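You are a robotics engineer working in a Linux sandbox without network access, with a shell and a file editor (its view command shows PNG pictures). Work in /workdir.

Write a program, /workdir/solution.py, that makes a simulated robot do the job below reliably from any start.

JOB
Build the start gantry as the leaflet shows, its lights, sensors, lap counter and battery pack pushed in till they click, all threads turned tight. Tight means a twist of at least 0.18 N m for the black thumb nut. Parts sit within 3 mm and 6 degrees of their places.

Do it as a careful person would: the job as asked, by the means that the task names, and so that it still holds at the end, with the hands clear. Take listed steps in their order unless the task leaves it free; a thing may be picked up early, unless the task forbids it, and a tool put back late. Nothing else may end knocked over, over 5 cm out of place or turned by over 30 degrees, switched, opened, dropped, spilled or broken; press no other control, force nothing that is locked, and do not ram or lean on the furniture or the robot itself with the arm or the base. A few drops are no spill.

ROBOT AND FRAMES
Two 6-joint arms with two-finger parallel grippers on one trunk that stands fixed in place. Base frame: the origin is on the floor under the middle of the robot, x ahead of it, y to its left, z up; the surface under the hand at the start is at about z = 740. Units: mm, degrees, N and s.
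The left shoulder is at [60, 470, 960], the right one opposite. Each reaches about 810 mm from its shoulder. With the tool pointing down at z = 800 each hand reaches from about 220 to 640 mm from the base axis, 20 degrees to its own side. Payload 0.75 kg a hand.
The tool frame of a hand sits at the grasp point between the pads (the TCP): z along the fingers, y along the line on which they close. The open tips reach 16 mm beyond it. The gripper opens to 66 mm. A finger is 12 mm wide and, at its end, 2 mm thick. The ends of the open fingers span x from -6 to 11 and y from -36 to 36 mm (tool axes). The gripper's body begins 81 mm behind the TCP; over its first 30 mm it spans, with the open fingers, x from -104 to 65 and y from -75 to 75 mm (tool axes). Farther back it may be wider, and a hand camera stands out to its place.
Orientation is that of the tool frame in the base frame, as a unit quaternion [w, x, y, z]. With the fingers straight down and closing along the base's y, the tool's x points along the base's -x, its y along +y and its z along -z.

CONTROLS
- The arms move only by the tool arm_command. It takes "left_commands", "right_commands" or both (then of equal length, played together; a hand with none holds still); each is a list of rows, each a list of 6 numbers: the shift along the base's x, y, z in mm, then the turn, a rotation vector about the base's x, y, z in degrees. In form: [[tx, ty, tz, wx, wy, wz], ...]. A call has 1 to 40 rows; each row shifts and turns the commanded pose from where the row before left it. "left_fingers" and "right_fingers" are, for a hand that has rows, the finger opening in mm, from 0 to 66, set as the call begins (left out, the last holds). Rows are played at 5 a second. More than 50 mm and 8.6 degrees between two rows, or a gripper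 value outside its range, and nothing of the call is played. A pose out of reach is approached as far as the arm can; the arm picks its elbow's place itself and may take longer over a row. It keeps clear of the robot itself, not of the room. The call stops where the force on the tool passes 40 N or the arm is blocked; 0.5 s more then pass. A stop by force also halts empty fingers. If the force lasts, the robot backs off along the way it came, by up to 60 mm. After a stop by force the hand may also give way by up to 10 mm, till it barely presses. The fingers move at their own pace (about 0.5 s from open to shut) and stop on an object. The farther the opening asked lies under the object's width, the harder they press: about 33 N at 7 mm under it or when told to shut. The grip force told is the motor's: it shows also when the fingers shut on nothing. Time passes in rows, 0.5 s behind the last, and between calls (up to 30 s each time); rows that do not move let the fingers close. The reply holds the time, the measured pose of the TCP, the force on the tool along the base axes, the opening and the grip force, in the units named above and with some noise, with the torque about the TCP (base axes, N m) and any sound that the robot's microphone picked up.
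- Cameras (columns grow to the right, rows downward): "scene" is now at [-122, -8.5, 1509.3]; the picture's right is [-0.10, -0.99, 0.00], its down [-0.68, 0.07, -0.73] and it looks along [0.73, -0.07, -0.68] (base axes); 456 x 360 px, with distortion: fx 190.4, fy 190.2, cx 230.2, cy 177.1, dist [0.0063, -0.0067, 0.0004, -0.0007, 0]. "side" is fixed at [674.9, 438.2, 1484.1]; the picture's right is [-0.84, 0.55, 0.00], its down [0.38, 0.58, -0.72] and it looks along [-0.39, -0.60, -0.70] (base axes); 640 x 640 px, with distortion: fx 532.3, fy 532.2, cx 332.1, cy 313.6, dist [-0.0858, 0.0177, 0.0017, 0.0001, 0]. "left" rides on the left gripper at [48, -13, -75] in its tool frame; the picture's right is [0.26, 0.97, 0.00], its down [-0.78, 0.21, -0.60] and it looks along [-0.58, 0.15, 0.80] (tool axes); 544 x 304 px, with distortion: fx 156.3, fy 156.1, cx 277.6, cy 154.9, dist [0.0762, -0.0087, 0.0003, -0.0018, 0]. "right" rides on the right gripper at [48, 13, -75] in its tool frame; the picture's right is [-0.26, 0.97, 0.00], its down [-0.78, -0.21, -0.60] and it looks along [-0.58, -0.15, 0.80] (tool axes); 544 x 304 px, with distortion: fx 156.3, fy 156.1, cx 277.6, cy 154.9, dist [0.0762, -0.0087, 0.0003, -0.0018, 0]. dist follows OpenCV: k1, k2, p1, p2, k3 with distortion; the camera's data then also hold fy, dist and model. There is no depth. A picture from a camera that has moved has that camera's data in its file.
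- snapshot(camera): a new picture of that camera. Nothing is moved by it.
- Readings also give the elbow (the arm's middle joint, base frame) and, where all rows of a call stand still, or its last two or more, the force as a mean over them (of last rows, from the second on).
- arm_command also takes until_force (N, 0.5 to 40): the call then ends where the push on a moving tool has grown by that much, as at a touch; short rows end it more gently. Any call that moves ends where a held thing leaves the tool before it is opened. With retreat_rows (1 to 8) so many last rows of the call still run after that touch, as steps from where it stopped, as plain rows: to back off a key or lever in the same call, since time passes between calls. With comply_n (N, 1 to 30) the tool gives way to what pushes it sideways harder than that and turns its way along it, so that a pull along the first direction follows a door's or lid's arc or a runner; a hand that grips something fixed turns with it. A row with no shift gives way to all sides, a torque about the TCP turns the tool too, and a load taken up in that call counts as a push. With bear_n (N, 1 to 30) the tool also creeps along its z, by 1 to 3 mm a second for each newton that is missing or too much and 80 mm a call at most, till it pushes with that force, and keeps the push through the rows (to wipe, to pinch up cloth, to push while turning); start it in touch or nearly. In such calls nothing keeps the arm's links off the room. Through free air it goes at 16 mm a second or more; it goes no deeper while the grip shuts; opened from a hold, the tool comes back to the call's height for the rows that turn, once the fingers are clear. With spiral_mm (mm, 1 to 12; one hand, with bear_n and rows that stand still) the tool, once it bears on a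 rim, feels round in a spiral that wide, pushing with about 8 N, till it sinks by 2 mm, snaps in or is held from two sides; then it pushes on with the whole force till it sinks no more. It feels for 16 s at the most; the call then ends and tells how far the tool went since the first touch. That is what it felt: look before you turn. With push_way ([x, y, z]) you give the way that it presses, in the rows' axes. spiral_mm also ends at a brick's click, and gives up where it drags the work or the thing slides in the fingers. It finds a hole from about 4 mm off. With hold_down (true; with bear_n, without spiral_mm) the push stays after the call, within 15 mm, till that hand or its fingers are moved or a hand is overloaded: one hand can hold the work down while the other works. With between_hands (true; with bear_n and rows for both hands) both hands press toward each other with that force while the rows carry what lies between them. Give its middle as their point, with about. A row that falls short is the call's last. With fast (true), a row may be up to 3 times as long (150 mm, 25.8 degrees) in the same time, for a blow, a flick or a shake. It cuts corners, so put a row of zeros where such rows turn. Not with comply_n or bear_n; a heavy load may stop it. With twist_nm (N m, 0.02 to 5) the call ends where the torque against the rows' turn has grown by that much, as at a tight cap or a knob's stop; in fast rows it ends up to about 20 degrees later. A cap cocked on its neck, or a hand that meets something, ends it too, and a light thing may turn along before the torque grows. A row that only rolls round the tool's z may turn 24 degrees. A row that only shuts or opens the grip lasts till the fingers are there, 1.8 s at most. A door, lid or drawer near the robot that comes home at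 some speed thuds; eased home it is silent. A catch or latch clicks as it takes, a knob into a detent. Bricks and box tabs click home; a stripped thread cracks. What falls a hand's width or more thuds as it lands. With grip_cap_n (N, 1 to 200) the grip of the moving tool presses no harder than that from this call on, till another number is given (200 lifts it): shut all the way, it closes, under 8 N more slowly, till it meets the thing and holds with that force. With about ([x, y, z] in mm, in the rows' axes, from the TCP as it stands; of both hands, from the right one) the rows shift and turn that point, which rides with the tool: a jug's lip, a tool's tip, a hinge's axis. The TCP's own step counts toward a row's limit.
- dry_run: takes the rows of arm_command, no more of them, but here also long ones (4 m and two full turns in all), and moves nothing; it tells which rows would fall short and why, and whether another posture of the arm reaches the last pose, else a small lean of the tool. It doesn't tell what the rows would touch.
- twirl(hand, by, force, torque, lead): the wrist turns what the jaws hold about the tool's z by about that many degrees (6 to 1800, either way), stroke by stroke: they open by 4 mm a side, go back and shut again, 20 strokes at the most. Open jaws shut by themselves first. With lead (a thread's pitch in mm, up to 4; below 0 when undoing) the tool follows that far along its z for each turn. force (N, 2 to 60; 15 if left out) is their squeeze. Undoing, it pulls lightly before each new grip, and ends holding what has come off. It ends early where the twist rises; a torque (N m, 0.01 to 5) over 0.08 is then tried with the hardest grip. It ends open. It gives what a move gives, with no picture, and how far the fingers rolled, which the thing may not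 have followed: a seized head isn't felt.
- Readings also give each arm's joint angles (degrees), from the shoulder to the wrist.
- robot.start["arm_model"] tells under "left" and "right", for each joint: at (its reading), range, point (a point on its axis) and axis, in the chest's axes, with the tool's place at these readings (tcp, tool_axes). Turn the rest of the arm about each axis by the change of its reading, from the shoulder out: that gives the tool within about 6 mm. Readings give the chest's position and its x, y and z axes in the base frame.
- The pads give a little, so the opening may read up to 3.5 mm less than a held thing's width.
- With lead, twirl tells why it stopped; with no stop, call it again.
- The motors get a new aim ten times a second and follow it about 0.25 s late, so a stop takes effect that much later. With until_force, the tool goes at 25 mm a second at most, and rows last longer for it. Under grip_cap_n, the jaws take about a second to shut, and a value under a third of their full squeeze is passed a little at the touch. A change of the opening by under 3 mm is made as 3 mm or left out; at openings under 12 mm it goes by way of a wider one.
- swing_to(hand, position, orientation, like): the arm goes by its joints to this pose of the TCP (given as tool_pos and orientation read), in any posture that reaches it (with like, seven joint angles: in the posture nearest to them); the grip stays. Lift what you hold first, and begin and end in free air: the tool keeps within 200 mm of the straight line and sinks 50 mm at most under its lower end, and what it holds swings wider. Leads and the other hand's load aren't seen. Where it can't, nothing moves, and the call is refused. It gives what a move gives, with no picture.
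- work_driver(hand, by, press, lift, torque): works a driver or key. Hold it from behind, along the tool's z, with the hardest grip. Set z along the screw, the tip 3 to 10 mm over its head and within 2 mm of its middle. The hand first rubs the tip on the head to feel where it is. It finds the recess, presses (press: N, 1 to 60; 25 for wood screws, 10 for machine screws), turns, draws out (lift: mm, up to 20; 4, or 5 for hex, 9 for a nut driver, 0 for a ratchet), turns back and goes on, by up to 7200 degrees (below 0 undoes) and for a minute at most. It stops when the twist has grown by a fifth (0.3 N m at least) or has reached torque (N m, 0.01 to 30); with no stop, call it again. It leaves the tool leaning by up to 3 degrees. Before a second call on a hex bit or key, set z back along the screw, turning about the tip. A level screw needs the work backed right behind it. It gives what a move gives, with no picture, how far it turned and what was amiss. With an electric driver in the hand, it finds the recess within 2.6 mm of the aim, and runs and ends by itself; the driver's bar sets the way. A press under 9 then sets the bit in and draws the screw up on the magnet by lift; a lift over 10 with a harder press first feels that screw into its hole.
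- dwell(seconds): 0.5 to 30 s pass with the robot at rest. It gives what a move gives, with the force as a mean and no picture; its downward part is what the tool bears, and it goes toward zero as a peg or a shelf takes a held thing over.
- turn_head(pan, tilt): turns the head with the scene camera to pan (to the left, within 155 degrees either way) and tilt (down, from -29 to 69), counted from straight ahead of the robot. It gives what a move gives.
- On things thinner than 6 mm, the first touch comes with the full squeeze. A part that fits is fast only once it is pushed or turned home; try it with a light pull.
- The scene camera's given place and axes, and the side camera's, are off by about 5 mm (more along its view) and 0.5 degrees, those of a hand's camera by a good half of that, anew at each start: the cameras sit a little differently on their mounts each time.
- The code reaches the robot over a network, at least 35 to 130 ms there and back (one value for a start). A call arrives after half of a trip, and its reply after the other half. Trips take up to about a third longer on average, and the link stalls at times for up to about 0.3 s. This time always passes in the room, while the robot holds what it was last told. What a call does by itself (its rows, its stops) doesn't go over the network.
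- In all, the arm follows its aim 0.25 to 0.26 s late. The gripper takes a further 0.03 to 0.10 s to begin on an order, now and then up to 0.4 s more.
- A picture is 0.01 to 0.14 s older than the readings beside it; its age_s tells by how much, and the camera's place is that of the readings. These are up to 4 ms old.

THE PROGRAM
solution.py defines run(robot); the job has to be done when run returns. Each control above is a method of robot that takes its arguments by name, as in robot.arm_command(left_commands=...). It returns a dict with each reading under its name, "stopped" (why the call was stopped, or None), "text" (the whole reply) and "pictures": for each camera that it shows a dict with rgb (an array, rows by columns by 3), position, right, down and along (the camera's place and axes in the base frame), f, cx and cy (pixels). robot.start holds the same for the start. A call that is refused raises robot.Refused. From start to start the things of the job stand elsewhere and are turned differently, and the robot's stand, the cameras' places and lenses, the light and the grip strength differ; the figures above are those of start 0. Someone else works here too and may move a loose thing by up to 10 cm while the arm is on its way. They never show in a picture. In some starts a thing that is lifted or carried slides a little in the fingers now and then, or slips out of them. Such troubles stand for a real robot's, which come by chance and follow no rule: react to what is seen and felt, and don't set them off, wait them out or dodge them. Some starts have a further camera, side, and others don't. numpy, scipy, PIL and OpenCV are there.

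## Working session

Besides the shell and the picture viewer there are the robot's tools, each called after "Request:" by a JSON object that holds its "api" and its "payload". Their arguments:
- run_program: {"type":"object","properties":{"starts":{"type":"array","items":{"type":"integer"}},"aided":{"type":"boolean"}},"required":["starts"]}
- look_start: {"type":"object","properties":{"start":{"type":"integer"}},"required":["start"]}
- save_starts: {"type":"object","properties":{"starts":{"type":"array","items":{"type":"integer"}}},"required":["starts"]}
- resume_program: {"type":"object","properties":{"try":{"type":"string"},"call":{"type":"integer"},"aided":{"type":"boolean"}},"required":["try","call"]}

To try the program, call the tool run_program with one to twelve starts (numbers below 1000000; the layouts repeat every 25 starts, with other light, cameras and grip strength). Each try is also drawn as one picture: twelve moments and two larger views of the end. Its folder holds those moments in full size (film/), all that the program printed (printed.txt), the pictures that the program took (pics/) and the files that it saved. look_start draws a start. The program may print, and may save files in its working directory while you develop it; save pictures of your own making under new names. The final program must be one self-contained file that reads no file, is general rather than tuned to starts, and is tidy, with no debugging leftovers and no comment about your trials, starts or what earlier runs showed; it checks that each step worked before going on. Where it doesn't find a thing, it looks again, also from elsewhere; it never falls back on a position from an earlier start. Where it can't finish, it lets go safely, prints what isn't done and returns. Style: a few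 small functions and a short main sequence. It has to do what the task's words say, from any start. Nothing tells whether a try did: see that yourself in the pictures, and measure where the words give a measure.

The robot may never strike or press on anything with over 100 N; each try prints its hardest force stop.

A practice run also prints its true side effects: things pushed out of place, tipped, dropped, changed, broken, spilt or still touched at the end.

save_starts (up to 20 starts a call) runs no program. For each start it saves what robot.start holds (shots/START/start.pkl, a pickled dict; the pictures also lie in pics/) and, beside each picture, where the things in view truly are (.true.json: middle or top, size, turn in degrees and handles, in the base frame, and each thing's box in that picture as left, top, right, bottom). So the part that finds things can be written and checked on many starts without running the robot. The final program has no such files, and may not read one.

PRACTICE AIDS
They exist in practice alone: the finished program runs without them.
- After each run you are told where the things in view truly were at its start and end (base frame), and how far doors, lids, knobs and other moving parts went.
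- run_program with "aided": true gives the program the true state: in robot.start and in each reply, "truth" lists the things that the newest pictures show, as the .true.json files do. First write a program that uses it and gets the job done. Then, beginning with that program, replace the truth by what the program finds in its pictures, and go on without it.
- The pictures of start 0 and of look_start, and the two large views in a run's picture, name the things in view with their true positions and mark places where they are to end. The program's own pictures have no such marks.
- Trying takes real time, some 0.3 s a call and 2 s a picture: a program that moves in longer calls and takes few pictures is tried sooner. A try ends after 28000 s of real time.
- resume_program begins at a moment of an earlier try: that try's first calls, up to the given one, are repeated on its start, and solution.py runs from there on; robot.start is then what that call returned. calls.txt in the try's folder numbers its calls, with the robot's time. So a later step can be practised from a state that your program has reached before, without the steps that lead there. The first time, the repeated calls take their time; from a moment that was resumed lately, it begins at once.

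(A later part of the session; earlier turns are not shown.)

```bash
cd /workdir/dev; cat src/k_main.py src/e_arm.py src/f_world.py
```

```text
# ---------------------------------------------------------------- the job

# In the leaflet's order: the sort, the place of its foot on the base, how deep it enters there, and how it is put in.
STEPS = [(POSTS, (25, 150, 6), 19.6, slide_in), (POSTS, (25, -150, 6), 19.6, slide_in),
         (BEAMS, (25, 0, 86), 26, slide_in),
         (NUTS, (25, 150, 108.5), 3.5, start_nut), (NUTS, (25, -150, 108.5), 3.5, start_nut),
         (SENSORS, (25, 88, 80), 22, click_in), (SENSORS, (25, -88, 80), 22, click_in),
         *[(sort, (25, y, 89), 13, click_in) for sort, y in zip(LAMPS, (40, 0, -40))],
         (COUNTERS, (-33, 140, 6), 10.5, click_in), (BATTERIES, (-33, -148, 6), 15.8, click_in)]


def get_ready(world):
    """Find the fixtures, learn the arms' flaws and find the parts, as far as that is still to do."""
    if world.bounds is None:
        for arm in world.arms:
            park(arm)
        overview(world)
    for arm in world.arms:
        if not arm.flaws.values.any():
            calibrate(arm)
    find(world, [part for part in world.parts if part.T is None])


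def back_off(world):
    """After trouble: open empty fingers a little, and raise each hand that is low."""
    for arm in world.arms:
        if arm.tool[2, 3] < TABLE + 150:
            if not arm.held and 12 < arm.width < 56:
                arm.fingers(arm.width + 6)
            glide(arm, raised(arm, arm.tool, 40), 7)


def regain(world):
    """Find again whatever has been lost."""
    if world.base.lost:
        find_base(world)
        world.base.lost = False
    for part in world.parts:
        if part.lost:
            find(world, [part], None if part.T is None else part.middle)
            part.lost = False


def next_move(world, parts, seat, coming=()):
    """Make the next move that brings the handiest of the parts toward the seat. Returns the arm once it holds one, ready."""
    carriers = [arm for arm in world.arms if arm.held]
    if carriers and carriers[0].held not in parts:
        return put_aside(carriers[0])
    parts = [arm.held for arm in carriers] or [part for part in parts if part.fallen] or parts
    plans = [plan(world, part, world.base.T @ seat, coming) for part in parts]
    best = int(np.argmin([entry[0] for entry in plans]))
    cost, arm, grip, width, stop = plans[best]
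    NOTE('plan', parts[0].sort.name, cost, arm.name, width, None if stop is None else stop[:3, 3])
    if cost > 4 * BLOCKED and carriers:
        put_aside(carriers[0])
    elif cost > 4 * BLOCKED:
        raise Lost(parts[best], 'is out of reach')
    elif not carriers:
        pick(arm, parts[best], grip, width)
    elif stop is not None:
        set_down(arm, stop)
    else:
        return arm


def make_way(world):
    """Bring forward the loose parts that the gantry is going to put out of reach."""
    gantry = [(sort.shape, world.base.T @ pose(place)) for sort, place, *_ in STEPS]
    for part in [part for part in world.parts if part.sort not in (POSTS, BEAMS)]:
        seat = next(pose(place) for sort, place, *_ in STEPS if sort is part.sort)
        now, later = (grasp_costs(world, part.sort, part.T, grasps(part.sort), world.obstacles(part) + coming).min()
                      for coming in ([], gantry))
        if any(arm.held is part for arm in world.arms) or later > BLOCKED > now:
            next_move(world, [part], seat, gantry)
            while any(arm.held for arm in world.arms):
                next_move(world, [part], seat, gantry)


def install(world, sort, place, depth, put_in):
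    """Do one step of the leaflet, as far as that is still to do."""
    parts = [part for part in world.parts if part.sort is sort]
    for _ in range(10):
        seated = [part for part in parts if part.seat is not None and part.seat[1, 3] * place[1] >= 0]
        if seated:
            return tighten(world, seated[0]) if sort is NUTS else None
        arm = next_move(world, [part for part in parts if part.seat is None], pose(place))
        if arm:
            put_in(arm, pose(place), depth)
    raise Trouble(f'there is no way to bring the {sort.name} to its place')


def clear_away(world):
    """Set down whatever is held, and take the hands clear."""
    for arm in world.arms:
        if arm.held:
            put_aside(arm)
    for arm in world.arms:
        park(arm)


def persist(world, action, *arguments):
    """Do something, and try it again after trouble. Returns the last trouble if all attempts fail."""
    failure = None
    for _ in range(12):
        try:
            if failure:
                back_off(world)
                if action is not clear_away:
                    regain(world)
            return action(world, *arguments)
        except (Trouble, ValueError, IndexError, cv2.error) as trouble:
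            NOTE('** TROUBLE', trouble, '' if isinstance(trouble, Trouble) else traceback.format_exc())
            failure = str(trouble)
    return failure


def run(robot):
    world, steps = World(robot), list(STEPS)
    failure = persist(world, get_ready)
    if not failure:
        persist(world, make_way)
    while steps and not failure:
        failure = persist(world, install, *steps[0])
        steps = steps if failure else steps[1:]
    persist(world, clear_away)
    if failure:
        print(f'Stopped because {failure}. Not done:', ', '.join(sort.name for sort, *_ in steps))
    else:
        print('The start gantry is built.')


# ---------------------------------------------------------------- kinematics
# These functions take and give stacks of joint angles and poses.

SIDES = dict(left=-1.0, right=1.0)
UPPER_ARM, FOREARM, HAND_LENGTH = np.array([59.6, 0, 300]), 300.0, 199.75
LOWEST, HIGHEST = np.array([[-150, -95, 28, -166, 16, -166], [150, 64, 168, 166, 119, 166]])


def shoulder(side):
    return np.array([60, -470 * side, 960])


def chain(side, q):
    """The tool's poses, and a point on and the direction of each joint's axis."""
    frames, axes = [np.eye(3)], []
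    for angles, axis in zip(np.atleast_2d(q).T, (side * Z, Y, Y, side * Z, Y, side * Z)):
        frames.append(frames[-1] @ rot(np.outer(angles, axis)))
        axes.append(frames[-1] @ axis)
    elbow = shoulder(side) + frames[2] @ UPPER_ARM
    wrist, root = elbow + FOREARM * frames[3] @ Z, shoulder(side) + 0 * elbow
    tool = pose(wrist + HAND_LENGTH * frames[6] @ Z, frames[6])
    return tool, np.stack([root, root, elbow, wrist, wrist, wrist], 1), np.stack(axes, 1)


def unchain(side, T):
    """Joint angles for the tool's poses; NaN where they are out of reach."""
    x, y, z = (T[:, :3, 3] - HAND_LENGTH * T[:, :3, 2] - shoulder(side)).T
    upper, crook = np.linalg.norm(UPPER_ARM), np.arctan2(UPPER_ARM[0], UPPER_ARM[2])
    cosine = (x * x + y * y + z * z - upper ** 2 - FOREARM ** 2) / (2 * upper * FOREARM)
    bend = np.arccos(np.clip(cosine, -1, 1))
    lift = np.arctan2(np.hypot(x, y), z) - np.arctan2(FOREARM * np.sin(bend), upper + FOREARM * np.cos(bend))
    waist = np.arctan2(y, x)
    M = (rot(np.outer(np.degrees(waist), Z)) @ rot(np.outer(np.degrees(lift + bend), Y))).transpose(0, 2, 1) @ T[:, :3, :3]
    q = np.column_stack([side * waist, lift - crook, bend + crook, side * np.arctan2(M[:, 1, 2], M[:, 0, 2]),
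                         np.arccos(np.clip(M[:, 2, 2], -1, 1)), side * np.arctan2(M[:, 2, 1], -M[:, 2, 0])])
    return np.where(cosine[:, None] < 1, np.degrees(q), np.nan)


def jacobian(side, q, point):
    """The shift of a point that rides with the tool, and the tool's turn, for a degree of each joint."""
    _, origins, axes = chain(side, q)
    return np.vstack([np.radians(np.cross(axes[0], point - origins[0])).T, axes[0].T])


def gravity(side, q):
    """The moment of the arm's own weight on each joint, in N m."""
    tool, origins, axes = chain(side, q)
    links = [((origins[:, 0] + origins[:, 2]) / 2, 2), ((origins[:, 2] + origins[:, 3]) / 2, 3),
             (tool[:, :3] @ [-10, 0, -130, 1], 6)]
    return sum((axes * np.cross(middle[:, None] - origins, -0.0078 * Z)).sum(2) * (np.arange(6) < borne_by)
               for middle, borne_by in links)


# ---------------------------------------------------------------- the arms

MOUNTS = dict(left=pose([48.2, -12.7, -74.6], rot([-31.13, -23.98, 72.42])),
              right=pose([48.2, 12.7, -74.6], rot([-25.67, -33.36, 100.78])))
DROOP = np.array([0.3, 0.157, 0.118, 1.0, 0.44, 1.0])  # degrees that a joint sinks under its command for each N m
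PLAY = np.array([0.1, 0.18, 0.2, 0.05, 0.07, 0.05])    # degrees that a command leads before the joint's friction yields
GRIND = np.array([0, 0.08, 0.05, 0, 0.17, 0])          # and more of them for each N m
GIVE = np.array([0.7, 0.28, 0.2, 1.2, 0.4, 4.0])       # degrees that a joint gives way for each N m of a push


class Flaws:
    """How an arm differs from its readings: joint zeros, sag, the place of its foot and its camera's seat."""

    SPREAD = np.r_[1.2, 0.7, 0.7, 3, 3, 3, 0.01, 0.1, 0.15, 0.7, 0.7, 0.7, 14, 12, 4, 2, 2, 4, 0.3, 0.3, 0.3]

    def __init__(self, name, values=np.zeros(21)):
        self.side, self.values = SIDES[name], values
        self.zeros, self.sag, self.foot = values[:6], values[6:12], values[12:15]
        self.mount = MOUNTS[name] @ pose(values[15:18], rot(values[18:]))

    def tools(self, q):
        return pose(self.foot) @ chain(self.side, q + self.zeros + self.sag * gravity(self.side, q))[0]

    def joints(self, tools):
        q = unchain(self.side, pose(-self.foot) @ tools.reshape(-1, 4, 4)) - self.zeros
        return q - self.sag * gravity(self.side, np.nan_to_num(q))


class Arm:
    """One arm.

    `aim` is its commanded pose where that is known, `grip` the pose of the held part in the tool's frame, and `table`
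    the colour that the table has in its camera.
    """

    def __init__(self, world, name):
        self.world, self.robot, self.name, self.side = world, world.robot, name, SIDES[name]
        self.flaws, self.aim, self.held, self.grip = Flaws(name), None, None, None
        self.way, self.trim, self.trims, self.clicked, self.table = 0, 0, 0, False, None
        self.read(self.robot.start)

    def read(self, reply):
        """Take in a reply; the tool's pose refines the coarsely rounded joint angles."""
        q = np.delete(np.array(reply[self.name + '_joint angles'], float), 2)
        turn = Rotation.from_quat(np.roll(reply[self.name + '_orientation'], -1)).as_matrix()
        told, weights = pose(reply[self.name + '_tool_pos'], turn), np.repeat([0.4, 0.7], 3)
        J = jacobian(self.side, q, told[:3, 3]) * weights[:, None]
        self.q = q + np.linalg.solve(J.T @ J + np.eye(6), J.T @ (weights * difference(told, chain(self.side, q)[0][0])))
        self.width, self.force = reply[self.name + '_grip_width'], np.array(reply[self.name + '_force'])
        self.moment = np.array(reply[self.name + '_moment'])
        self.clicked |= bool(re.search('heard.*(snap|click)', reply['text']))
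        if self.held and self.width < 12:
            part, self.held, self.aim = self.held, None, None
            part.T, part.fallen = self.tool @ self.grip, True
            raise Lost(part, 'has slipped out of the fingers')
        return reply

    @property
    def tool(self):
        return self.flaws.tools(self.q[None])[0]

    def command(self, rows, **options):
        try:
            reply = self.robot.arm_command(**{self.name + '_commands': np.asarray(rows).tolist()}, **options)
        except self.robot.Refused as refusal:
            raise Trouble(str(refusal)) from refusal
        if self.read(reply)['stopped'] or 'out of reach' in reply['text']:
            self.aim = None
            raise Stopped(reply['stopped'] or f'the {self.name} arm falls short')

    def fingers(self, opening, rows=3):
        if self.aim is None:
            self.relax()
        self.command(np.zeros((rows, 6)), **{self.name + '_fingers': float(np.clip(opening, 0, 66))})

    def eased(self, q, way=0):
        """The commands that bring the joints to q as they move that way, or let them hang there at rest."""
        moments = gravity(self.side, q)
        return q - DROOP * moments + way * (PLAY + GRIND * np.abs(moments)) + self.trim

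    def relax(self):
        """Stop pushing and hang where the arm is. This makes the commanded pose known, too."""
        aim, self.aim = chain(self.side, self.eased(self.q))[0][0], chain(self.side, self.q)[0][0]
        turn = np.roll(Rotation.from_matrix(aim[:3, :3]).as_quat(), 1)
        with suppress(self.robot.Refused):
            reply = self.robot.swing_to(hand=self.name, position=aim[:3, 3].tolist(), orientation=turn.tolist(),
                                        like=np.insert(self.q, 2, 0).tolist())
            if not self.read(reply)['stopped']:
                self.aim = aim
        if self.aim is not aim: NOTE('** relax failed')

    def play(self, commands, **options):
        """Send joint commands as rows, split where they are too long, and see that the arm keeps up."""
        if self.aim is None:
            self.relax()
        aims = [self.aim]
        for goal in chain(self.side, commands)[0]:
            step = difference(goal, aims[-1])
            parts = int(max(np.linalg.norm(step[:3]) / 45, np.linalg.norm(step[3:]) / 8.4)) + 1
            aims += list(nudged(aims[-1], np.outer(np.arange(1, parts + 1) / parts, step)))
        for first in range(0, len(aims) - 1, 40):
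            batch = np.array(aims[first:first + 41])
            self.command(difference(batch[1:], batch[:-1]), **options)
            self.aim = batch[-1]
            lag = difference(chain(self.side, self.eased(self.q))[0][0], self.aim)
            if np.linalg.norm(lag * [1, 1, 1, 4, 4, 4]) > 36 + 2.5 * max(self.force[2], 0):
                self.aim = None
                raise Stopped(f'the {self.name} arm is held back')

    def follow(self, path, **options):
        """Move through joint angles, each joint's command leading by its play."""
        steps = np.diff(np.vstack([self.q, path]), axis=0)
        commands = self.eased(path, np.where(np.abs(steps) > 0.02, np.sign(steps), 0))
        self.play(np.vstack([commands, commands[-1]]), **options)

    def between(self, start, goal, pace=1.0):
        """Joint angles from start to goal in steps that fit into rows, slowing down at the end."""
        tools = chain(self.side, np.linspace(start, goal, 21))[0]
        steps = difference(tools[1:], tools[:-1]).reshape(-1, 2, 3)
        count = int(20 * (np.linalg.norm(steps, axis=2) / [32, 6]).max() / pace) + 1
        shares = np.r_[np.arange(1, count), count - 0.3, count] / count
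        return start + np.outer(shares, goal - start)


# ---------------------------------------------------------------- the workplace and the room in it

class Trouble(Exception):
    """Something did not go as planned."""


class Stopped(Trouble):
    """A move ended early, or cannot be made."""


class Lost(Trouble):
    """A thing is not where it was thought to be."""

    def __init__(self, thing, state='is not where it was'):
        super().__init__(f'the {thing.sort.name if thing.sort else "base"} {state}')
        thing.lost, thing.losses = True, thing.losses + 1


class Thing:
    """A shape at a pose, None while unknown. A part has a sort too, and a seat on the base once it is put there."""

    def __init__(self, shape, sort=None):
        self.shape, self.sort, self.T, self.seat = shape, sort, None, None
        self.quality, self.lost, self.losses, self.fallen = 0, False, 0, False

    @property
    def middle(self):
        return apply(self.T, self.shape.middle)


class World:
    def __init__(self, robot):
        self.robot = robot
        self.arms = [Arm(self, name) for name in SIDES]
        self.base, self.holder, self.leaflet = Thing(BASE), Thing(HOLDER), Thing(LEAFLET)
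        self.parts = [Thing(sort.shape, sort=sort) for sort in SORTS for _ in range(sort.count)]
        self.room, self.bounds, self.failures = [], None, []

    def things(self, *skipped):
        """The shapes and poses of all that is known to be on the table."""
        skipped += tuple(arm.held for arm in self.arms)
        return [(thing.shape, thing.T) for thing in [self.base, self.holder, self.leaflet] + self.parts
                if thing.T is not None and thing not in skipped]

    def obstacles(self, *skipped):
        """The things and the room; while parts are missing, also all the space in which they may be."""
        missing = [part.sort for part in self.parts if part.T is None]
        return self.things(*skipped) + self.room + [(UNKNOWN, pose((TABLE + (106 if POSTS in missing else 45)) * Z))] * bool(missing)

    def move_base(self, T, place=np.zeros(3)):
        """Note where the base is, with all that is built on it: level on the table, and with this place as in T."""
        turn = rot(heading(T[:3, 0]) * Z)
        self.base.T = pose([*(apply(T, place) - turn @ place)[:2], TABLE], turn)
        for part in self.parts:
            if part.seat is not None:
                part.T = self.base.T @ part.seat


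def hand_balls():
    """Balls that fill the hand, with a margin: x, y, z, radius, and the share of the opening that is added to y."""
    balls = [(53, 0, -85, 24, 0), (30, 0, -92, 16, 0), (-4, 0, -120, 36, 0), (0, 0, -160, 48, 0), (0, 0, -200, 48, 0)]
    balls += [(x, y, -92, 19, 0) for x in (-9, 4) for y in np.linspace(-61, 61, 7)]
    for back in (1, 5, 10, 16, 23, 31, 40, 50, 61, 72):
        radius = min(0.8 + 0.19 * back, 11)
        balls += [(x, side * (min(1.4 + 0.4 * back, 27) - radius), TIPS[2] - back, radius + 0.05 * back, side / 2)
                  for x in np.linspace(radius - 2.2 - back / 3, 8.1 + 0.25 * back - radius, 3) for side in (-1, 1)]
    return np.array(balls + [(-50, 0, -128, 26, 0), (-78, 0, -122, 34, 0), (-92, 0, -114, 32, 0)])


HAND = hand_balls()
UNKNOWN = Shape(box((0, 1500), (-1500, 1500), (-500, 0), 'table'), dots=20)
TRUNK = Shape(box((-400, 182), (-700, 700), (700, 840), 'black'),
              *[lathe([(r, 800), (r, top)], 'black', 60, y) for y in (-470, 470) for r, top in [(100, 870), (65, 1000)]])


def hand_at(tools, openings):
    """The middles of the hand's balls."""
    return apply(tools, HAND[:, :3]) + (np.reshape(openings, (-1, 1)) * HAND[:, 4])[..., None] * tools[:, None, :3, 1]


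def pinch(gaps, margin):
    """The cost of leaving so little room: 0 with the margin, 1 at a touch and steeply more beyond."""
    return np.clip(1 - gaps / margin, 0, 1) ** 2 + 4 * np.maximum(-gaps, 0)


def crowding(balls, radii, things, margin):
    """For each set of balls, the cost of how near it comes to the things."""
    cost, reach = np.zeros(len(balls)), radii + margin
    low, high = (balls - reach[:, None]).min(1), (balls + reach[:, None]).max(1)
    for shape, T in things:
        corners = apply(T, shape.points)
        sets = np.flatnonzero(((high > corners.min(0)) & (low < corners.max(0))).all(1))
        n, m = np.nonzero(balls[sets, :, 2] - reach < corners[:, 2].max())
        local = apply(inv(T), balls[sets[n], m])
        near = (np.abs(local - shape.middle) < np.ptp(shape.points, axis=0) / 2 + reach[m, None]).all(1)
        if near.any():
            gaps = np.min([s.distance(local[near]) for s in shape.solids if not s.flat], 0) - radii[m[near]]
            least = np.full(len(balls), np.inf)
            np.minimum.at(least, sets[n[near]], gaps)
            cost += pinch(least, margin)
    return cost


def strain(q):
    """The cost of joint angles near their limits; infinite beyond them."""
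    room = np.nan_to_num(np.minimum(q - LOWEST, HIGHEST - q), nan=-1)
    return np.where(room.min(1) > 0, 2 * (np.clip(1 - room / [20, 15, 19, 20, 20, 15], 0, 1) ** 2).sum(1), np.inf)


def risk(arm, q, openings, things, margin, laden=False):
    """The cost of how near the arm (if laden, with its part) comes to the things and the robot itself at these angles."""
    tools = arm.flaws.tools(q)
    hand, joints = hand_at(tools, openings), chain(arm.side, q)[1] + arm.flaws.foot
    forearm = joints[:, 3:4] + np.linspace(0.1, 1, 9)[:, None] * (joints[:, 2:3] - joints[:, 3:4])
    folded = (np.linalg.norm(hand[:, -2:, None] - forearm[:, None, :3], axis=3) - HAND[-2:, 3:4]).min((1, 2)) - 24
    things = things + [(TRUNK, pose(arm.flaws.foot))]
    cost = crowding(np.hstack([hand, forearm]), np.r_[HAND[:, 3], [38] * 9], things, margin) + pinch(folded, 5)
    if laden:
        dots = arm.held.shape.dots[::len(arm.held.shape.dots) // 80]
        cost += crowding(apply(tools @ arm.grip, dots), np.zeros(len(dots)), things, margin)
    return cost


# ---------------------------------------------------------------- moving about

DOWN = np.diag([-1.0, 1, -1])
BLOCKED = 8.0  # a cost that is too high to take


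def aimed(azimuth, lean, roll=0.0):
    """The tool pointing down, leaned so that it points toward the azimuth, and rolled."""
    return rot(np.multiply.outer(azimuth, Z)) @ rot(np.multiply.outer(lean, -Y)) @ DOWN @ rot(np.multiply.outer(roll, Z))


def covered(world, tools):
    """Whether the fingertips reach under the beam of the gantry."""
    beam = next(part for part in world.parts if part.sort is BEAMS)
    if beam.seat is None:
        return np.zeros(tools.shape[:-2], bool)
    return (np.abs((inv(beam.T) @ tools)[..., :3, :] @ [*TIPS, 1] + 60 * Z) < [40, 195, 40]).all(-1)


def raised(arm, tools, height):
    """The tools moved up as steeply as fingers on both sides of a part allow; under the beam, back along the fingers."""
    up = unit(Z - tools[..., :3, 1] * tools[..., 2:3, 1])
    return shifted(tools, height * np.where(covered(arm.world, tools)[..., None], -tools[..., :3, 2], up))


def ladder(arm, q):
    """Joint angles for the same tool pose, for higher ones nearer the shoulder, and for the arm drawn in."""
    tool = arm.flaws.tools(q[None])[0]
    inward = unit((shoulder(arm.side) - tool[:3, 3]) * [1, 1, 0])
    shifts = np.array([45 * Z, 100 * Z + 15 * inward, 170 * Z + 50 * inward])
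    if covered(arm.world, tool):
        shifts = np.vstack([0 * Z, shifts]) - 70 * tool[:3, 2]
    rungs = arm.flaws.joints(shifted(tool, shifts))
    return [q, *rungs[np.isfinite(strain(rungs))], np.array([q[0], -18, 112, 0, 86, q[5]])]


def travel(arm, tool):
    """Take the tool to a pose by the shortest of several ways that keeps clear of everything."""
    goal, things = arm.flaws.joints(tool)[0], arm.world.obstacles()
    if np.isinf(strain(goal[None])[0]):
        raise Trouble('a place is out of reach')
    limit = 4 + risk(arm, np.array([arm.q, goal]), arm.width, things, 22, arm.held).max()

    def toll(a, b):
        costs = risk(arm, arm.between(a, b, 0.7), arm.width, things, 22, arm.held)
        return 0.3 + 0.1 * len(costs) + costs.sum() + 1000 * (costs.max() > limit)

    stops, routes = ladder(arm, arm.q) + ladder(arm, goal)[::-1], [(0, [])]
    for j, stop in enumerate(stops[1:], 1):
        routes.append(min((cost + toll(stops[i], stop), route + [j]) for i, (cost, route) in enumerate(routes)))
    cost, route = routes[-1]
    if cost > 1000:
        raise Stopped('there is no free way')
    arm.trim, arm.trims = 0, 0
    for j in route:
        arm.follow(arm.between(arm.q, stops[j], 0.6 if arm.held else 1.0))


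def glide(arm, tool, stride=12.0):
    """Take the tool to a pose in a straight line."""
    step = difference(tool, arm.tool)
    count = int(max(np.linalg.norm(step[:3]) / stride, np.linalg.norm(step[3:]) / 4)) + 1
    path = arm.flaws.joints(nudged(arm.tool, np.outer(np.arange(1, count + 1) / count, step)))
    path = path[np.isfinite(path).all(1)]
    if len(path):
        arm.follow(np.clip(path, LOWEST - 3, HIGHEST + 3))


def park(arm):
    """Take the arm out of the other's way, unless it is there."""
    tool = pose([270, -470 * arm.side, 1000], aimed(0, 0))
    if np.linalg.norm(difference(tool, arm.tool)) > 30:
        travel(arm, tool)


def take_turn(arm):
    for other in arm.world.arms:
        if other is not arm:
            park(other)
```

```bash
cd /workdir/dev; cat src/g_look.py src/h_find.py
```

```text
# ---------------------------------------------------------------- looking

def look(arm):
    """A picture from the hand's camera, with the fingers marked as hiding what lies behind them."""
    arm.read(arm.robot.dwell(seconds=0.5))
    view = View(arm.robot.snapshot(camera=arm.name)['pictures'][arm.name], arm.tool @ arm.flaws.mount)
    view.balance(grid(*np.linspace(*arm.world.bounds, 80).T[:2], TABLE).reshape(-1, 3), arm.table)
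    arm.table = view.table if arm.table is None else arm.table
    view.fingers = [(FINGERS[s], inv(arm.flaws.mount) @ pose(s * (arm.width + 1) / 2 * Y)) for s in (-1, 1)]
    view.explain(view.fingers)
    return view


def viewpoint(arm, target, distance, elevation=70, earlier=()):
    """A tool pose that shows the target from about that far and high, but not from where earlier views saw it."""
    turns = aimed(*grid(np.arange(0, 360, 30), [0, 20, 40, 60], np.arange(-150, 181, 30)).reshape(-1, 3).T)
    tools = pose(target - turns @ apply(arm.flaws.mount, distance * unit([0, -0.15, 1])), turns)
    q, lines = arm.flaws.joints(tools), unit((tools @ arm.flaws.mount)[:, :3, 3] - target)
    cost = strain(q) + np.nan_to_num(np.abs(q - arm.q)).max(1) / 120 + ((np.degrees(np.arcsin(lines[:, 2])) - elevation) / 20) ** 2
    for view in earlier:
        cost += 4 * np.exp((lines @ unit(view.camera[:3, 3] - target) - 1) / 0.12)
    best = np.argsort(cost)[:min(150, np.isfinite(cost).sum())]
    if not len(best):
        return np.inf, None
    hidden = cast([(shape, pose(-target - 20 * Z) @ T) for shape, T in arm.world.things()], lines[best])[0]
    cost = cost[best] + 3 * risk(arm, q[best], 66, arm.world.obstacles(), 20) + 3 * ((hidden > 25) & (hidden < distance))
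    return cost.min(), tools[best[cost.argmin()]]


def look_at(world, target, distance, elevation=70, earlier=()):
    """A picture of the target by the free arm that is best placed for it, or None."""
    arms = [arm for arm in world.arms if not arm.held]
    choices = [viewpoint(arm, target, distance, elevation, earlier) for arm in arms]
    costs = [cost + np.linalg.norm(target - arm.tool[:3, 3]) / 400 for arm, (cost, _) in zip(arms, choices)]
    best = int(np.argmin(costs))
    if costs[best] > 2 * BLOCKED:
        return None
    take_turn(arms[best])
    if arms[best].width < 60:
        arms[best].fingers(66, 1)
    travel(arms[best], choices[best][1])
    return look(arms[best])


def patch_sizes(mask):
    _, labels, stats, _ = cv2.connectedComponentsWithStats(cv2.morphologyEx(np.uint8(mask), cv2.MORPH_OPEN, np.ones((3, 3))))
    return stats[labels, cv2.CC_STAT_AREA] * (labels > 0)


def overview(world):
    """Find the table, the base, the holder and the leaflet roughly with the head's camera."""
    world.robot.turn_head(pan=-5, tilt=48)
    view = View(world.robot.snapshot(camera='scene')['pictures']['scene'])
    plane = grid(np.arange(150, 950, 5), np.arange(-850, 650, 5), TABLE)[:, :, 0]
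    view.balance(plane[20:90:3, 80:230:3].reshape(-1, 3))
    pixels = view.project(plane)
    red, green, blue = cv2.split(view.sample(pixels))
    low, high = world.bounds = np.percentile(plane[patch_sizes((green > 1.17 * red) & (green > 1.1 * blue)) > 500], [0.2, 99.8], 0)
    places = grid(np.arange(low[0], high[0] - 140, 15), np.arange(low[1], high[1], 15), TABLE).reshape(-1, 3)
    for thing, shape, tilt in [(world.base, BLURRED_BASE, pose()), (world.holder, HOLDER, pose()), (world.leaflet, LEAFLET_FOOT, EASEL)]:
        poses = pose(places) @ tilt
        thing.T = climb(shape, poses[np.argsort(-match(shape, poses, [view])[0])[:3]], [view], [8, 8, 0, 0, 0, 2], 12)[0]
    walls = box((high[0], 1500), (-1500, 1500), (0, 2000), 'white'), box((-500, 1500), (-1500, low[1]), (0, 2000), 'white')
    world.room = [(Shape(solid, dots=20), pose()) for solid in [*walls, box((0, 1500), (-1500, 1500), (0, TABLE), 'table')]]


# ---------------------------------------------------------------- calibration

# place from the base's middle (y toward the arm's own side), azimuth, lean and roll
STATIONS = [((-60, 60, 155), 30, 15, 0), ((-40, 110, 145), -10, 25, -35), ((-70, 20, 140), 75, 20, 50),
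            ((-90, 40, 155), 0, 55, 0), ((-20, 90, 140), 40, 5, -60), ((-50, 70, 140), 60, 30, 160)]


def sight_base(arm, view, doubt):
    """The camera's pose as the base in the picture gives it, and a matrix that weighs its errors; None if unclear."""
    base, camera = arm.world.base.T, view.camera
    if doubt:
        values = arm.flaws.values + doubt * np.random.default_rng(0).normal(size=(250, 21)) * Flaws.SPREAD
        cameras = np.array([f.tools(arm.q[None])[0] @ f.mount for f in [Flaws(arm.name, v) for v in values]])
        poses = camera @ inv(cameras) @ base
        poses = poses[np.argsort(-match(BLURRED_BASE, poses, [view])[0])[:5]]
        camera = base @ inv(climb(BLURRED_BASE, poses, [view], [8, 8, 8, 2, 2, 3], 12, 20)[0]) @ camera
    x, covariance, counts = fit_edges([view], lambda x: [[(BASE, inv(nudged(camera, x)) @ base)] + view.fingers], [0],
                                      [8, 8, 8, 4, 4, 4], (6, 4, 2, 2), 3)
    if counts[0, 0] > 120 and counts[0, 1] > 0.65:
        return nudged(camera, x), np.linalg.cholesky(inv(covariance + np.diag(np.repeat([0.15, 0.04], 3) ** 2))).T


def fit_flaws(name, sightings):
    q, cameras, weights = map(np.array, zip(*sightings))

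    def misfit(x):
        flaws = Flaws(name, x * Flaws.SPREAD)
        return np.r_[(weights @ difference(flaws.tools(q) @ flaws.mount, cameras)[..., None]).ravel(), x]

    return Flaws(name, least_squares(misfit, np.zeros(21), loss='soft_l1', f_scale=2).x * Flaws.SPREAD)


def calibrate(arm):
    """Learn the arm's flaws from pictures of the base in several postures."""
    take_turn(arm)
    sightings = []
    for count, (place, azimuth, lean, roll) in enumerate(STATIONS * 2):
        if count >= len(STATIONS) == len(sightings):
            break
        place = arm.world.base.T[:3, 3] + np.multiply(place, [1, -arm.side, 1])
        places = place + np.outer(np.arange(0, 150, 15), unit((shoulder(arm.side) - place) * [1, 1, 0]))
        tools = pose(places, aimed(arm.side * azimuth, lean, arm.side * roll))
        q = arm.flaws.joints(tools)
        costs = strain(q) + risk(arm, np.nan_to_num(q), 66, arm.world.obstacles(), 25) + 0.2 * np.arange(len(q))
        if costs.min() < BLOCKED:
            travel(arm, tools[costs.argmin()])
            sighting = sight_base(arm, look(arm), [1, 0.5, 0.3, 0][min(len(sightings), 3)])
            if sighting:
                sightings.append((arm.q, *sighting))
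                arm.flaws = fit_flaws(arm.name, sightings)
    if len(sightings) < 4:
        raise Trouble(f'the {arm.name} hand does not see the base well enough')


def survey(world, earlier):
    """Pictures of the whole table from the hands, from other sides than the earlier ones."""
    low, high = world.bounds
    targets = grid(np.arange(max(low[0], 200) + 70, high[0] - 100, 150), np.linspace(high[1] - 100, low[1] + 120, 6), TABLE)
    targets = targets[:, :, 0].swapaxes(0, 1)
    targets[1::2] = targets[1::2, ::-1].copy()
    views = []
    for target in targets.reshape(-1, 3):
        behind, aside, _ = apply(inv(world.leaflet.T), target)
        if behind < 0 or abs(aside) > 210:
            views.append(look_at(world, target, 250, 70, earlier))
    return [view for view in views if view]


# ---------------------------------------------------------------- finding the parts

SURE = 0.8  # the quality from which a pose is trusted


def fit(world, things, views, frame, spread, reaches=(4, 3, 2), others=()):
    """The motion that lays the things' edges on the pictures' (spread about the frame), and how well they agree."""
    others = world.things(*things) + list(others)
    backdrops = [seen_by(view, others) + view.fingers for view in views]

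    def motion(x):
        return frame @ pose(x[:3], rot(x[3:])) @ inv(frame)

    def arrange(x):
        moved = [(thing.shape, motion(x) @ thing.T) for thing in things]
        return [seen_by(view, moved) + backdrop for view, backdrop in zip(views, backdrops)]

    x, _, counts = fit_edges(views, arrange, range(len(things)), spread, reaches, 2.0)
    return motion(x), counts.prod(1).sum() / (counts[:, 0].sum() + 8)


def resting(shape, turns, places):
    """Poses with these turns and their origins over these places, let down on the table."""
    lowest = (shape.points @ turns.swapaxes(-1, -2))[..., 2].min(-1)
    return pose(places * [1, 1, 0] + np.multiply.outer(TABLE - lowest, Z), turns)


def guesses(sort, place, aloft, count=2500):
    """Random poses in which a part lies or stands with a spot of its colour over the place, or at it if aloft."""
    rng = np.random.default_rng(0)
    turns = np.array([align(up, Z) for up, _ in sort.rests])[rng.integers(len(sort.rests), size=count)]
    turns, dots = rot(np.outer(rng.uniform(0, 360, count), Z)) @ turns, rng.choice(sort.patch, count)
    shown = (turns[:, 2] * sort.shape.normals[dots]).sum(1) > 0.3
    turns, places = turns[shown], (place - (turns @ sort.shape.dots[dots, :, None])[..., 0])[shown]
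    lowest = resting(sort.shape, turns, places)
    return shifted(lowest, np.outer(np.maximum(places[:, 2] - lowest[:, 2, 3], 0) * aloft, Z))


def gatherings(world, sort, views, places, pixels, top):
    """Those of a grid of places, up to that height, where the pictures agree on a small patch of the sort's colour."""
    votes = np.array([cv2.remap(view.evidence[sort.colour], at, None, cv2.INTER_NEAREST) for view, at in zip(views, pixels)])
    ayes, noes = (np.maximum(s * votes, 0).sum(0, np.float32).reshape(places.shape[:3]) for s in (1, -1))
    votes = 100 * (ayes - 0.3 * noes) / (ayes + noes + 100)
    votes = cv2.GaussianBlur(votes, (0, 0), 1) - 1.7 * cv2.GaussianBlur(np.maximum(votes, 0), (0, 0), 6)
    behind, aside, _ = np.moveaxis(apply(inv(world.leaflet.T), places), -1, 0)
    votes[((behind > -5) & (np.abs(aside) < 220)) | (places[..., 2] > TABLE + top)] = 0
    votes[((places < world.bounds[0] + [-45, 25, 0]) | (places > world.bounds[1] - 25))[..., :2].any(-1)] = 0
    found = []
    while len(found) < 4 * sort.count and votes.max() > 3:
        found.append(places.reshape(-1, 3)[votes.argmax()])
        votes[np.linalg.norm((places[:, :, 0] - found[-1])[..., :2], axis=-1) < 22] = 0
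    return found


def clearest(views, place, count):
    """The views that show a place from nearest."""
    views = [view for view in views if view.inside(view.project(place), 8)
             and np.isinf(cast(view.fingers, unit(apply(inv(view.camera), [place])))[0][0])]
    return sorted(views, key=lambda view: np.linalg.norm(view.camera[:3, 3] - place))[:count]


def propped(world, part, T):
    """Whether a part at this pose may rest on something other than the table."""
    feet = apply(T, part.shape.dots[::8]) * [1, 1, 0] + (TABLE + 2) * Z
    return crowding(feet[None], np.zeros(len(feet)), world.things(part), 2.0)[0] > 0


def unrest(world, part, T):
    """How far a part at this pose is sunk into the table, or floats over it with nothing to bear it."""
    height, dots = apply(T, part.shape.points)[:, 2].min() - TABLE, apply(T, part.shape.dots)
    here, lower = crowding(np.array([dots, dots - 4 * Z]), np.zeros(len(dots)), world.things(part), 0.5)
    borne = height > 0 and (lower > here + 3 or here > 6)
    return 0 if borne else abs(min(height, 10))


def polish(world, part, T, views, sway=6):
    """A pose near T that fits the pictures' edges, and how well it does."""
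    sort, middle, known, results = part.sort, apply(T, part.shape.middle), part.T, []
    if len(sort.spins) > 4 and angle(T[:3, 2], Z) % 170 > 10:
        T = T @ sort.spins[(T @ sort.spins)[:, 2, 0].argmax()]
    ups = np.array([T[:3, :3] @ up for up, _ in sort.rests])
    turns = [align(up, Z) @ T[:3, :3] for up in ups if up[2] > ups[:, 2].max() - 0.04]
    free = propped(world, part, T)
    for part.T in [T] if free else [resting(part.shape, turn, middle - turn @ part.shape.middle) for turn in turns]:
        motion, agreement = fit(world, [part], views, pose(middle), [3, 3, 3, sway, sway, 6] if free else [3, 3, 1, 0.6, 0.6, 6])
        results.append((motion @ part.T, agreement - 0.04 * max(unrest(world, part, motion @ part.T) - 1.5, 0)))
    part.T = known
    return max(results, key=lambda result: result[1])


def appraise(world, part, results, views):
    """The qualities of (pose, agreement of its edges) pairs, their colours counted in."""
    scores, seen = np.hstack([match(part.shape, T[None], views, 1, world.things(part) + [(part.shape, T)]) for T, _ in results])
    return np.array([agreement for _, agreement in results]) + 0.5 * scores / (seen.max() + 20)


def alike(sort, poses, T):
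    """Which of the poses are turned much as T is."""
    return (poses[:, :3, 2] @ T[:3, 2] > 0.8) & ((poses[:, :3, 0] @ T[:3, 0] > 0.9) | (len(sort.spins) > 1))


def oddness(part, poses):
    """The doubt about poses that differ from the way in which such parts are laid out."""
    return part.sort.habit * (not part.fallen) * (poses[:, 2, :3] @ part.sort.rests[0][0] < 0.9)


def flips(sort, T):
    """The poses in which a part would show much the same patch of its colour as at T."""
    centre = pose(np.percentile(sort.shape.dots[sort.patch], [10, 90], axis=0).mean(0))
    axes = [Z] if sort is BEAMS else [X, Y, Z] if len(sort.spins) == 1 else [X]
    return T @ centre @ pose(R=rot(180 * np.array(axes))) @ inv(centre)


def candidates(part, place, views, aloft):
    """A few unlike poses, on the table or aloft, that put the part's colours where the pictures show them; the best first."""
    sort, poses, starts = part.sort, guesses(part.sort, place, aloft), []
    scores = match(sort.shape, poses, views, 3)[0]
    scores -= 2 * scores.max() * oddness(part, poses)
    while len(starts) < 5 and np.isfinite(scores.max()):
        starts.append(poses[scores.argmax()])
        scores[alike(sort, poses, starts[-1])] = -np.inf
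    return list(climb(sort.shape, np.array(starts), views, [4, 4, 4, 10, 10, 10] if aloft else [4, 4, 0, 0, 0, 8], 8, 16))


def locate(world, part, place, views):
    """The quality of the pose that best explains the pictures with the part's colour about here, that pose, and whether
    it is beyond doubt."""
    sort, views = part.sort, clearest(views, place, 4)
    if not views:
        return 0, None, False
    poses = candidates(part, place, views, False)
    if propped(world, part, poses[0]):
        poses += candidates(part, place, views, True)
    results = [polish(world, part, T, views) for T in poses]
    best = results[appraise(world, part, results, views).argmax()][0]
    results += [polish(world, part, T, views) for T in flips(sort, best)]
    poses = np.array([T for T, _ in results])
    qualities = appraise(world, part, results, views) - oddness(part, poses)
    quality, T = qualities.max(), poses[qualities.argmax()]
    rivals = qualities[~alike(sort, poses, T)]
    NOTE('    locate', sort.name, len(views), qualities, rivals)
    clear = (rivals < quality - 2.2 / part.shape.radius).all() and len(views) > 1 + 2 * propped(world, part, T)
    return quality, T, clear and quality > SURE


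def search(world, parts, views, low, high):
    """Give the parts the poses that the pictures show between two corners. Returns those missing or in doubt."""
    for part in parts:
        part.T, part.quality = None, 0
    fallen = any(part.losses for part in parts)
    heights = TABLE + np.array([12, 19, 29, 41, 82] + [57, 112] * fallen)
    places = grid(np.arange(low[0], high[0], 4), np.arange(low[1], high[1], 4), heights)
    pixels, doubtful = [np.float32(view.project(places)).reshape(len(places), -1, 2) for view in views], []
    for sort in [sort for sort in SORTS if any(part.sort is sort for part in parts)]:
        sought, found = [part for part in parts if part.sort is sort], []
        for view in views:
            view.explain(seen_by(view, world.things()) + view.fingers)
        for place in gatherings(world, sort, views, places, pixels, 120 if fallen or sort is POSTS else 60):
            if sum(quality > SURE for quality, *_ in found) < len(sought):
                found.append(locate(world, sought[0], place, views))
        NOTE('  found', sort.name, [(round(float(q), 2), int(sure), *apply(T, sort.shape.middle).round().astype(int).tolist()) for q, T, sure in found if T is not None])
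        for quality, T, sure in sorted(found, key=lambda entry: -entry[0]):
            if sought and quality > 0.4 and all(np.linalg.norm(part.middle - apply(T, sort.shape.middle)) > 16
                                                for part in world.parts if part.T is not None):
                part = sought.pop()
                part.T, part.quality = T, quality
                doubtful += [part] * (not sure)
        doubtful += sought
    return doubtful


def find(world, parts, near=None):
    """Find the parts: round the place `near` first, then all over the table, with closer looks where there is doubt."""
    views = []
    for turn in range(near is None, 4):
        if turn:
            views += survey(world, views)
            if turn == 1 and near is None:
                place_fixtures(world, views)
            low, high = world.bounds - [[45], [0]]
        else:
            for offset in [0, 70 * Y, -70 * Y]:
                views += filter(None, [look_at(world, near * [1, 1, 0] + TABLE * Z + offset, 210, 65, views)])
            low, high = near - 150, near + 150
        parts = search(world, parts, views, low, high)
        for _ in range(3):
            places = [part.middle for part in parts if part.T is not None]
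            closer = list(filter(None, [look_at(world, place, 150, 50, clearest(views, place, 3)) for place in places]))
            if closer:
                views += closer
                parts = search(world, parts, views, low, high)
        parts = [part for part in parts if part.quality < (0.7 if turn < 2 else 0.4)]
        if not parts:
            return
    raise Trouble('not found: ' + ', '.join(part.sort.name for part in parts))


def place_fixtures(world, views):
    """Fit the holder and the leaflet to the hands' pictures."""
    for thing in (world.holder, world.leaflet):
        near = clearest(views, thing.T[:3, 3] + 20 * Z, 5)
        motion, agreement = fit(world, [thing], near, pose(thing.T[:3, 3]), [10, 15, 0.3, 0.1, 0.1, 3], (12, 6, 3))
        if agreement > 0.35:
            thing.T = motion @ thing.T


def find_base(world):
    """Find the base again after it has been shifted."""
    views, steps = [], np.random.default_rng(0).uniform(-1, 1, (1500, 6)) * [110, 110, 0, 0, 0, 25]
    for _ in range(3):
        views += filter(None, [look_at(world, world.base.T[:3, 3], 280, 60, views)])
        if not views:
            break
        poses = nudged(world.base.T, steps)
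        poses = poses[np.argsort(-match(BLURRED_BASE, poses, views, 4)[0])[:5]]
        world.move_base(climb(BLURRED_BASE, poses, views, [8, 8, 0, 0, 0, 3], 12)[0])
        motion, agreement = fit(world, [world.base], views, world.base.T, [6, 6, 1, 0.3, 0.3, 2], (6, 4, 2))
        NOTE('  base', agreement, world.base.T[:3, 3])
        if agreement > 0.5:
            return world.move_base(motion @ world.base.T)
    raise Lost(world.base)
```

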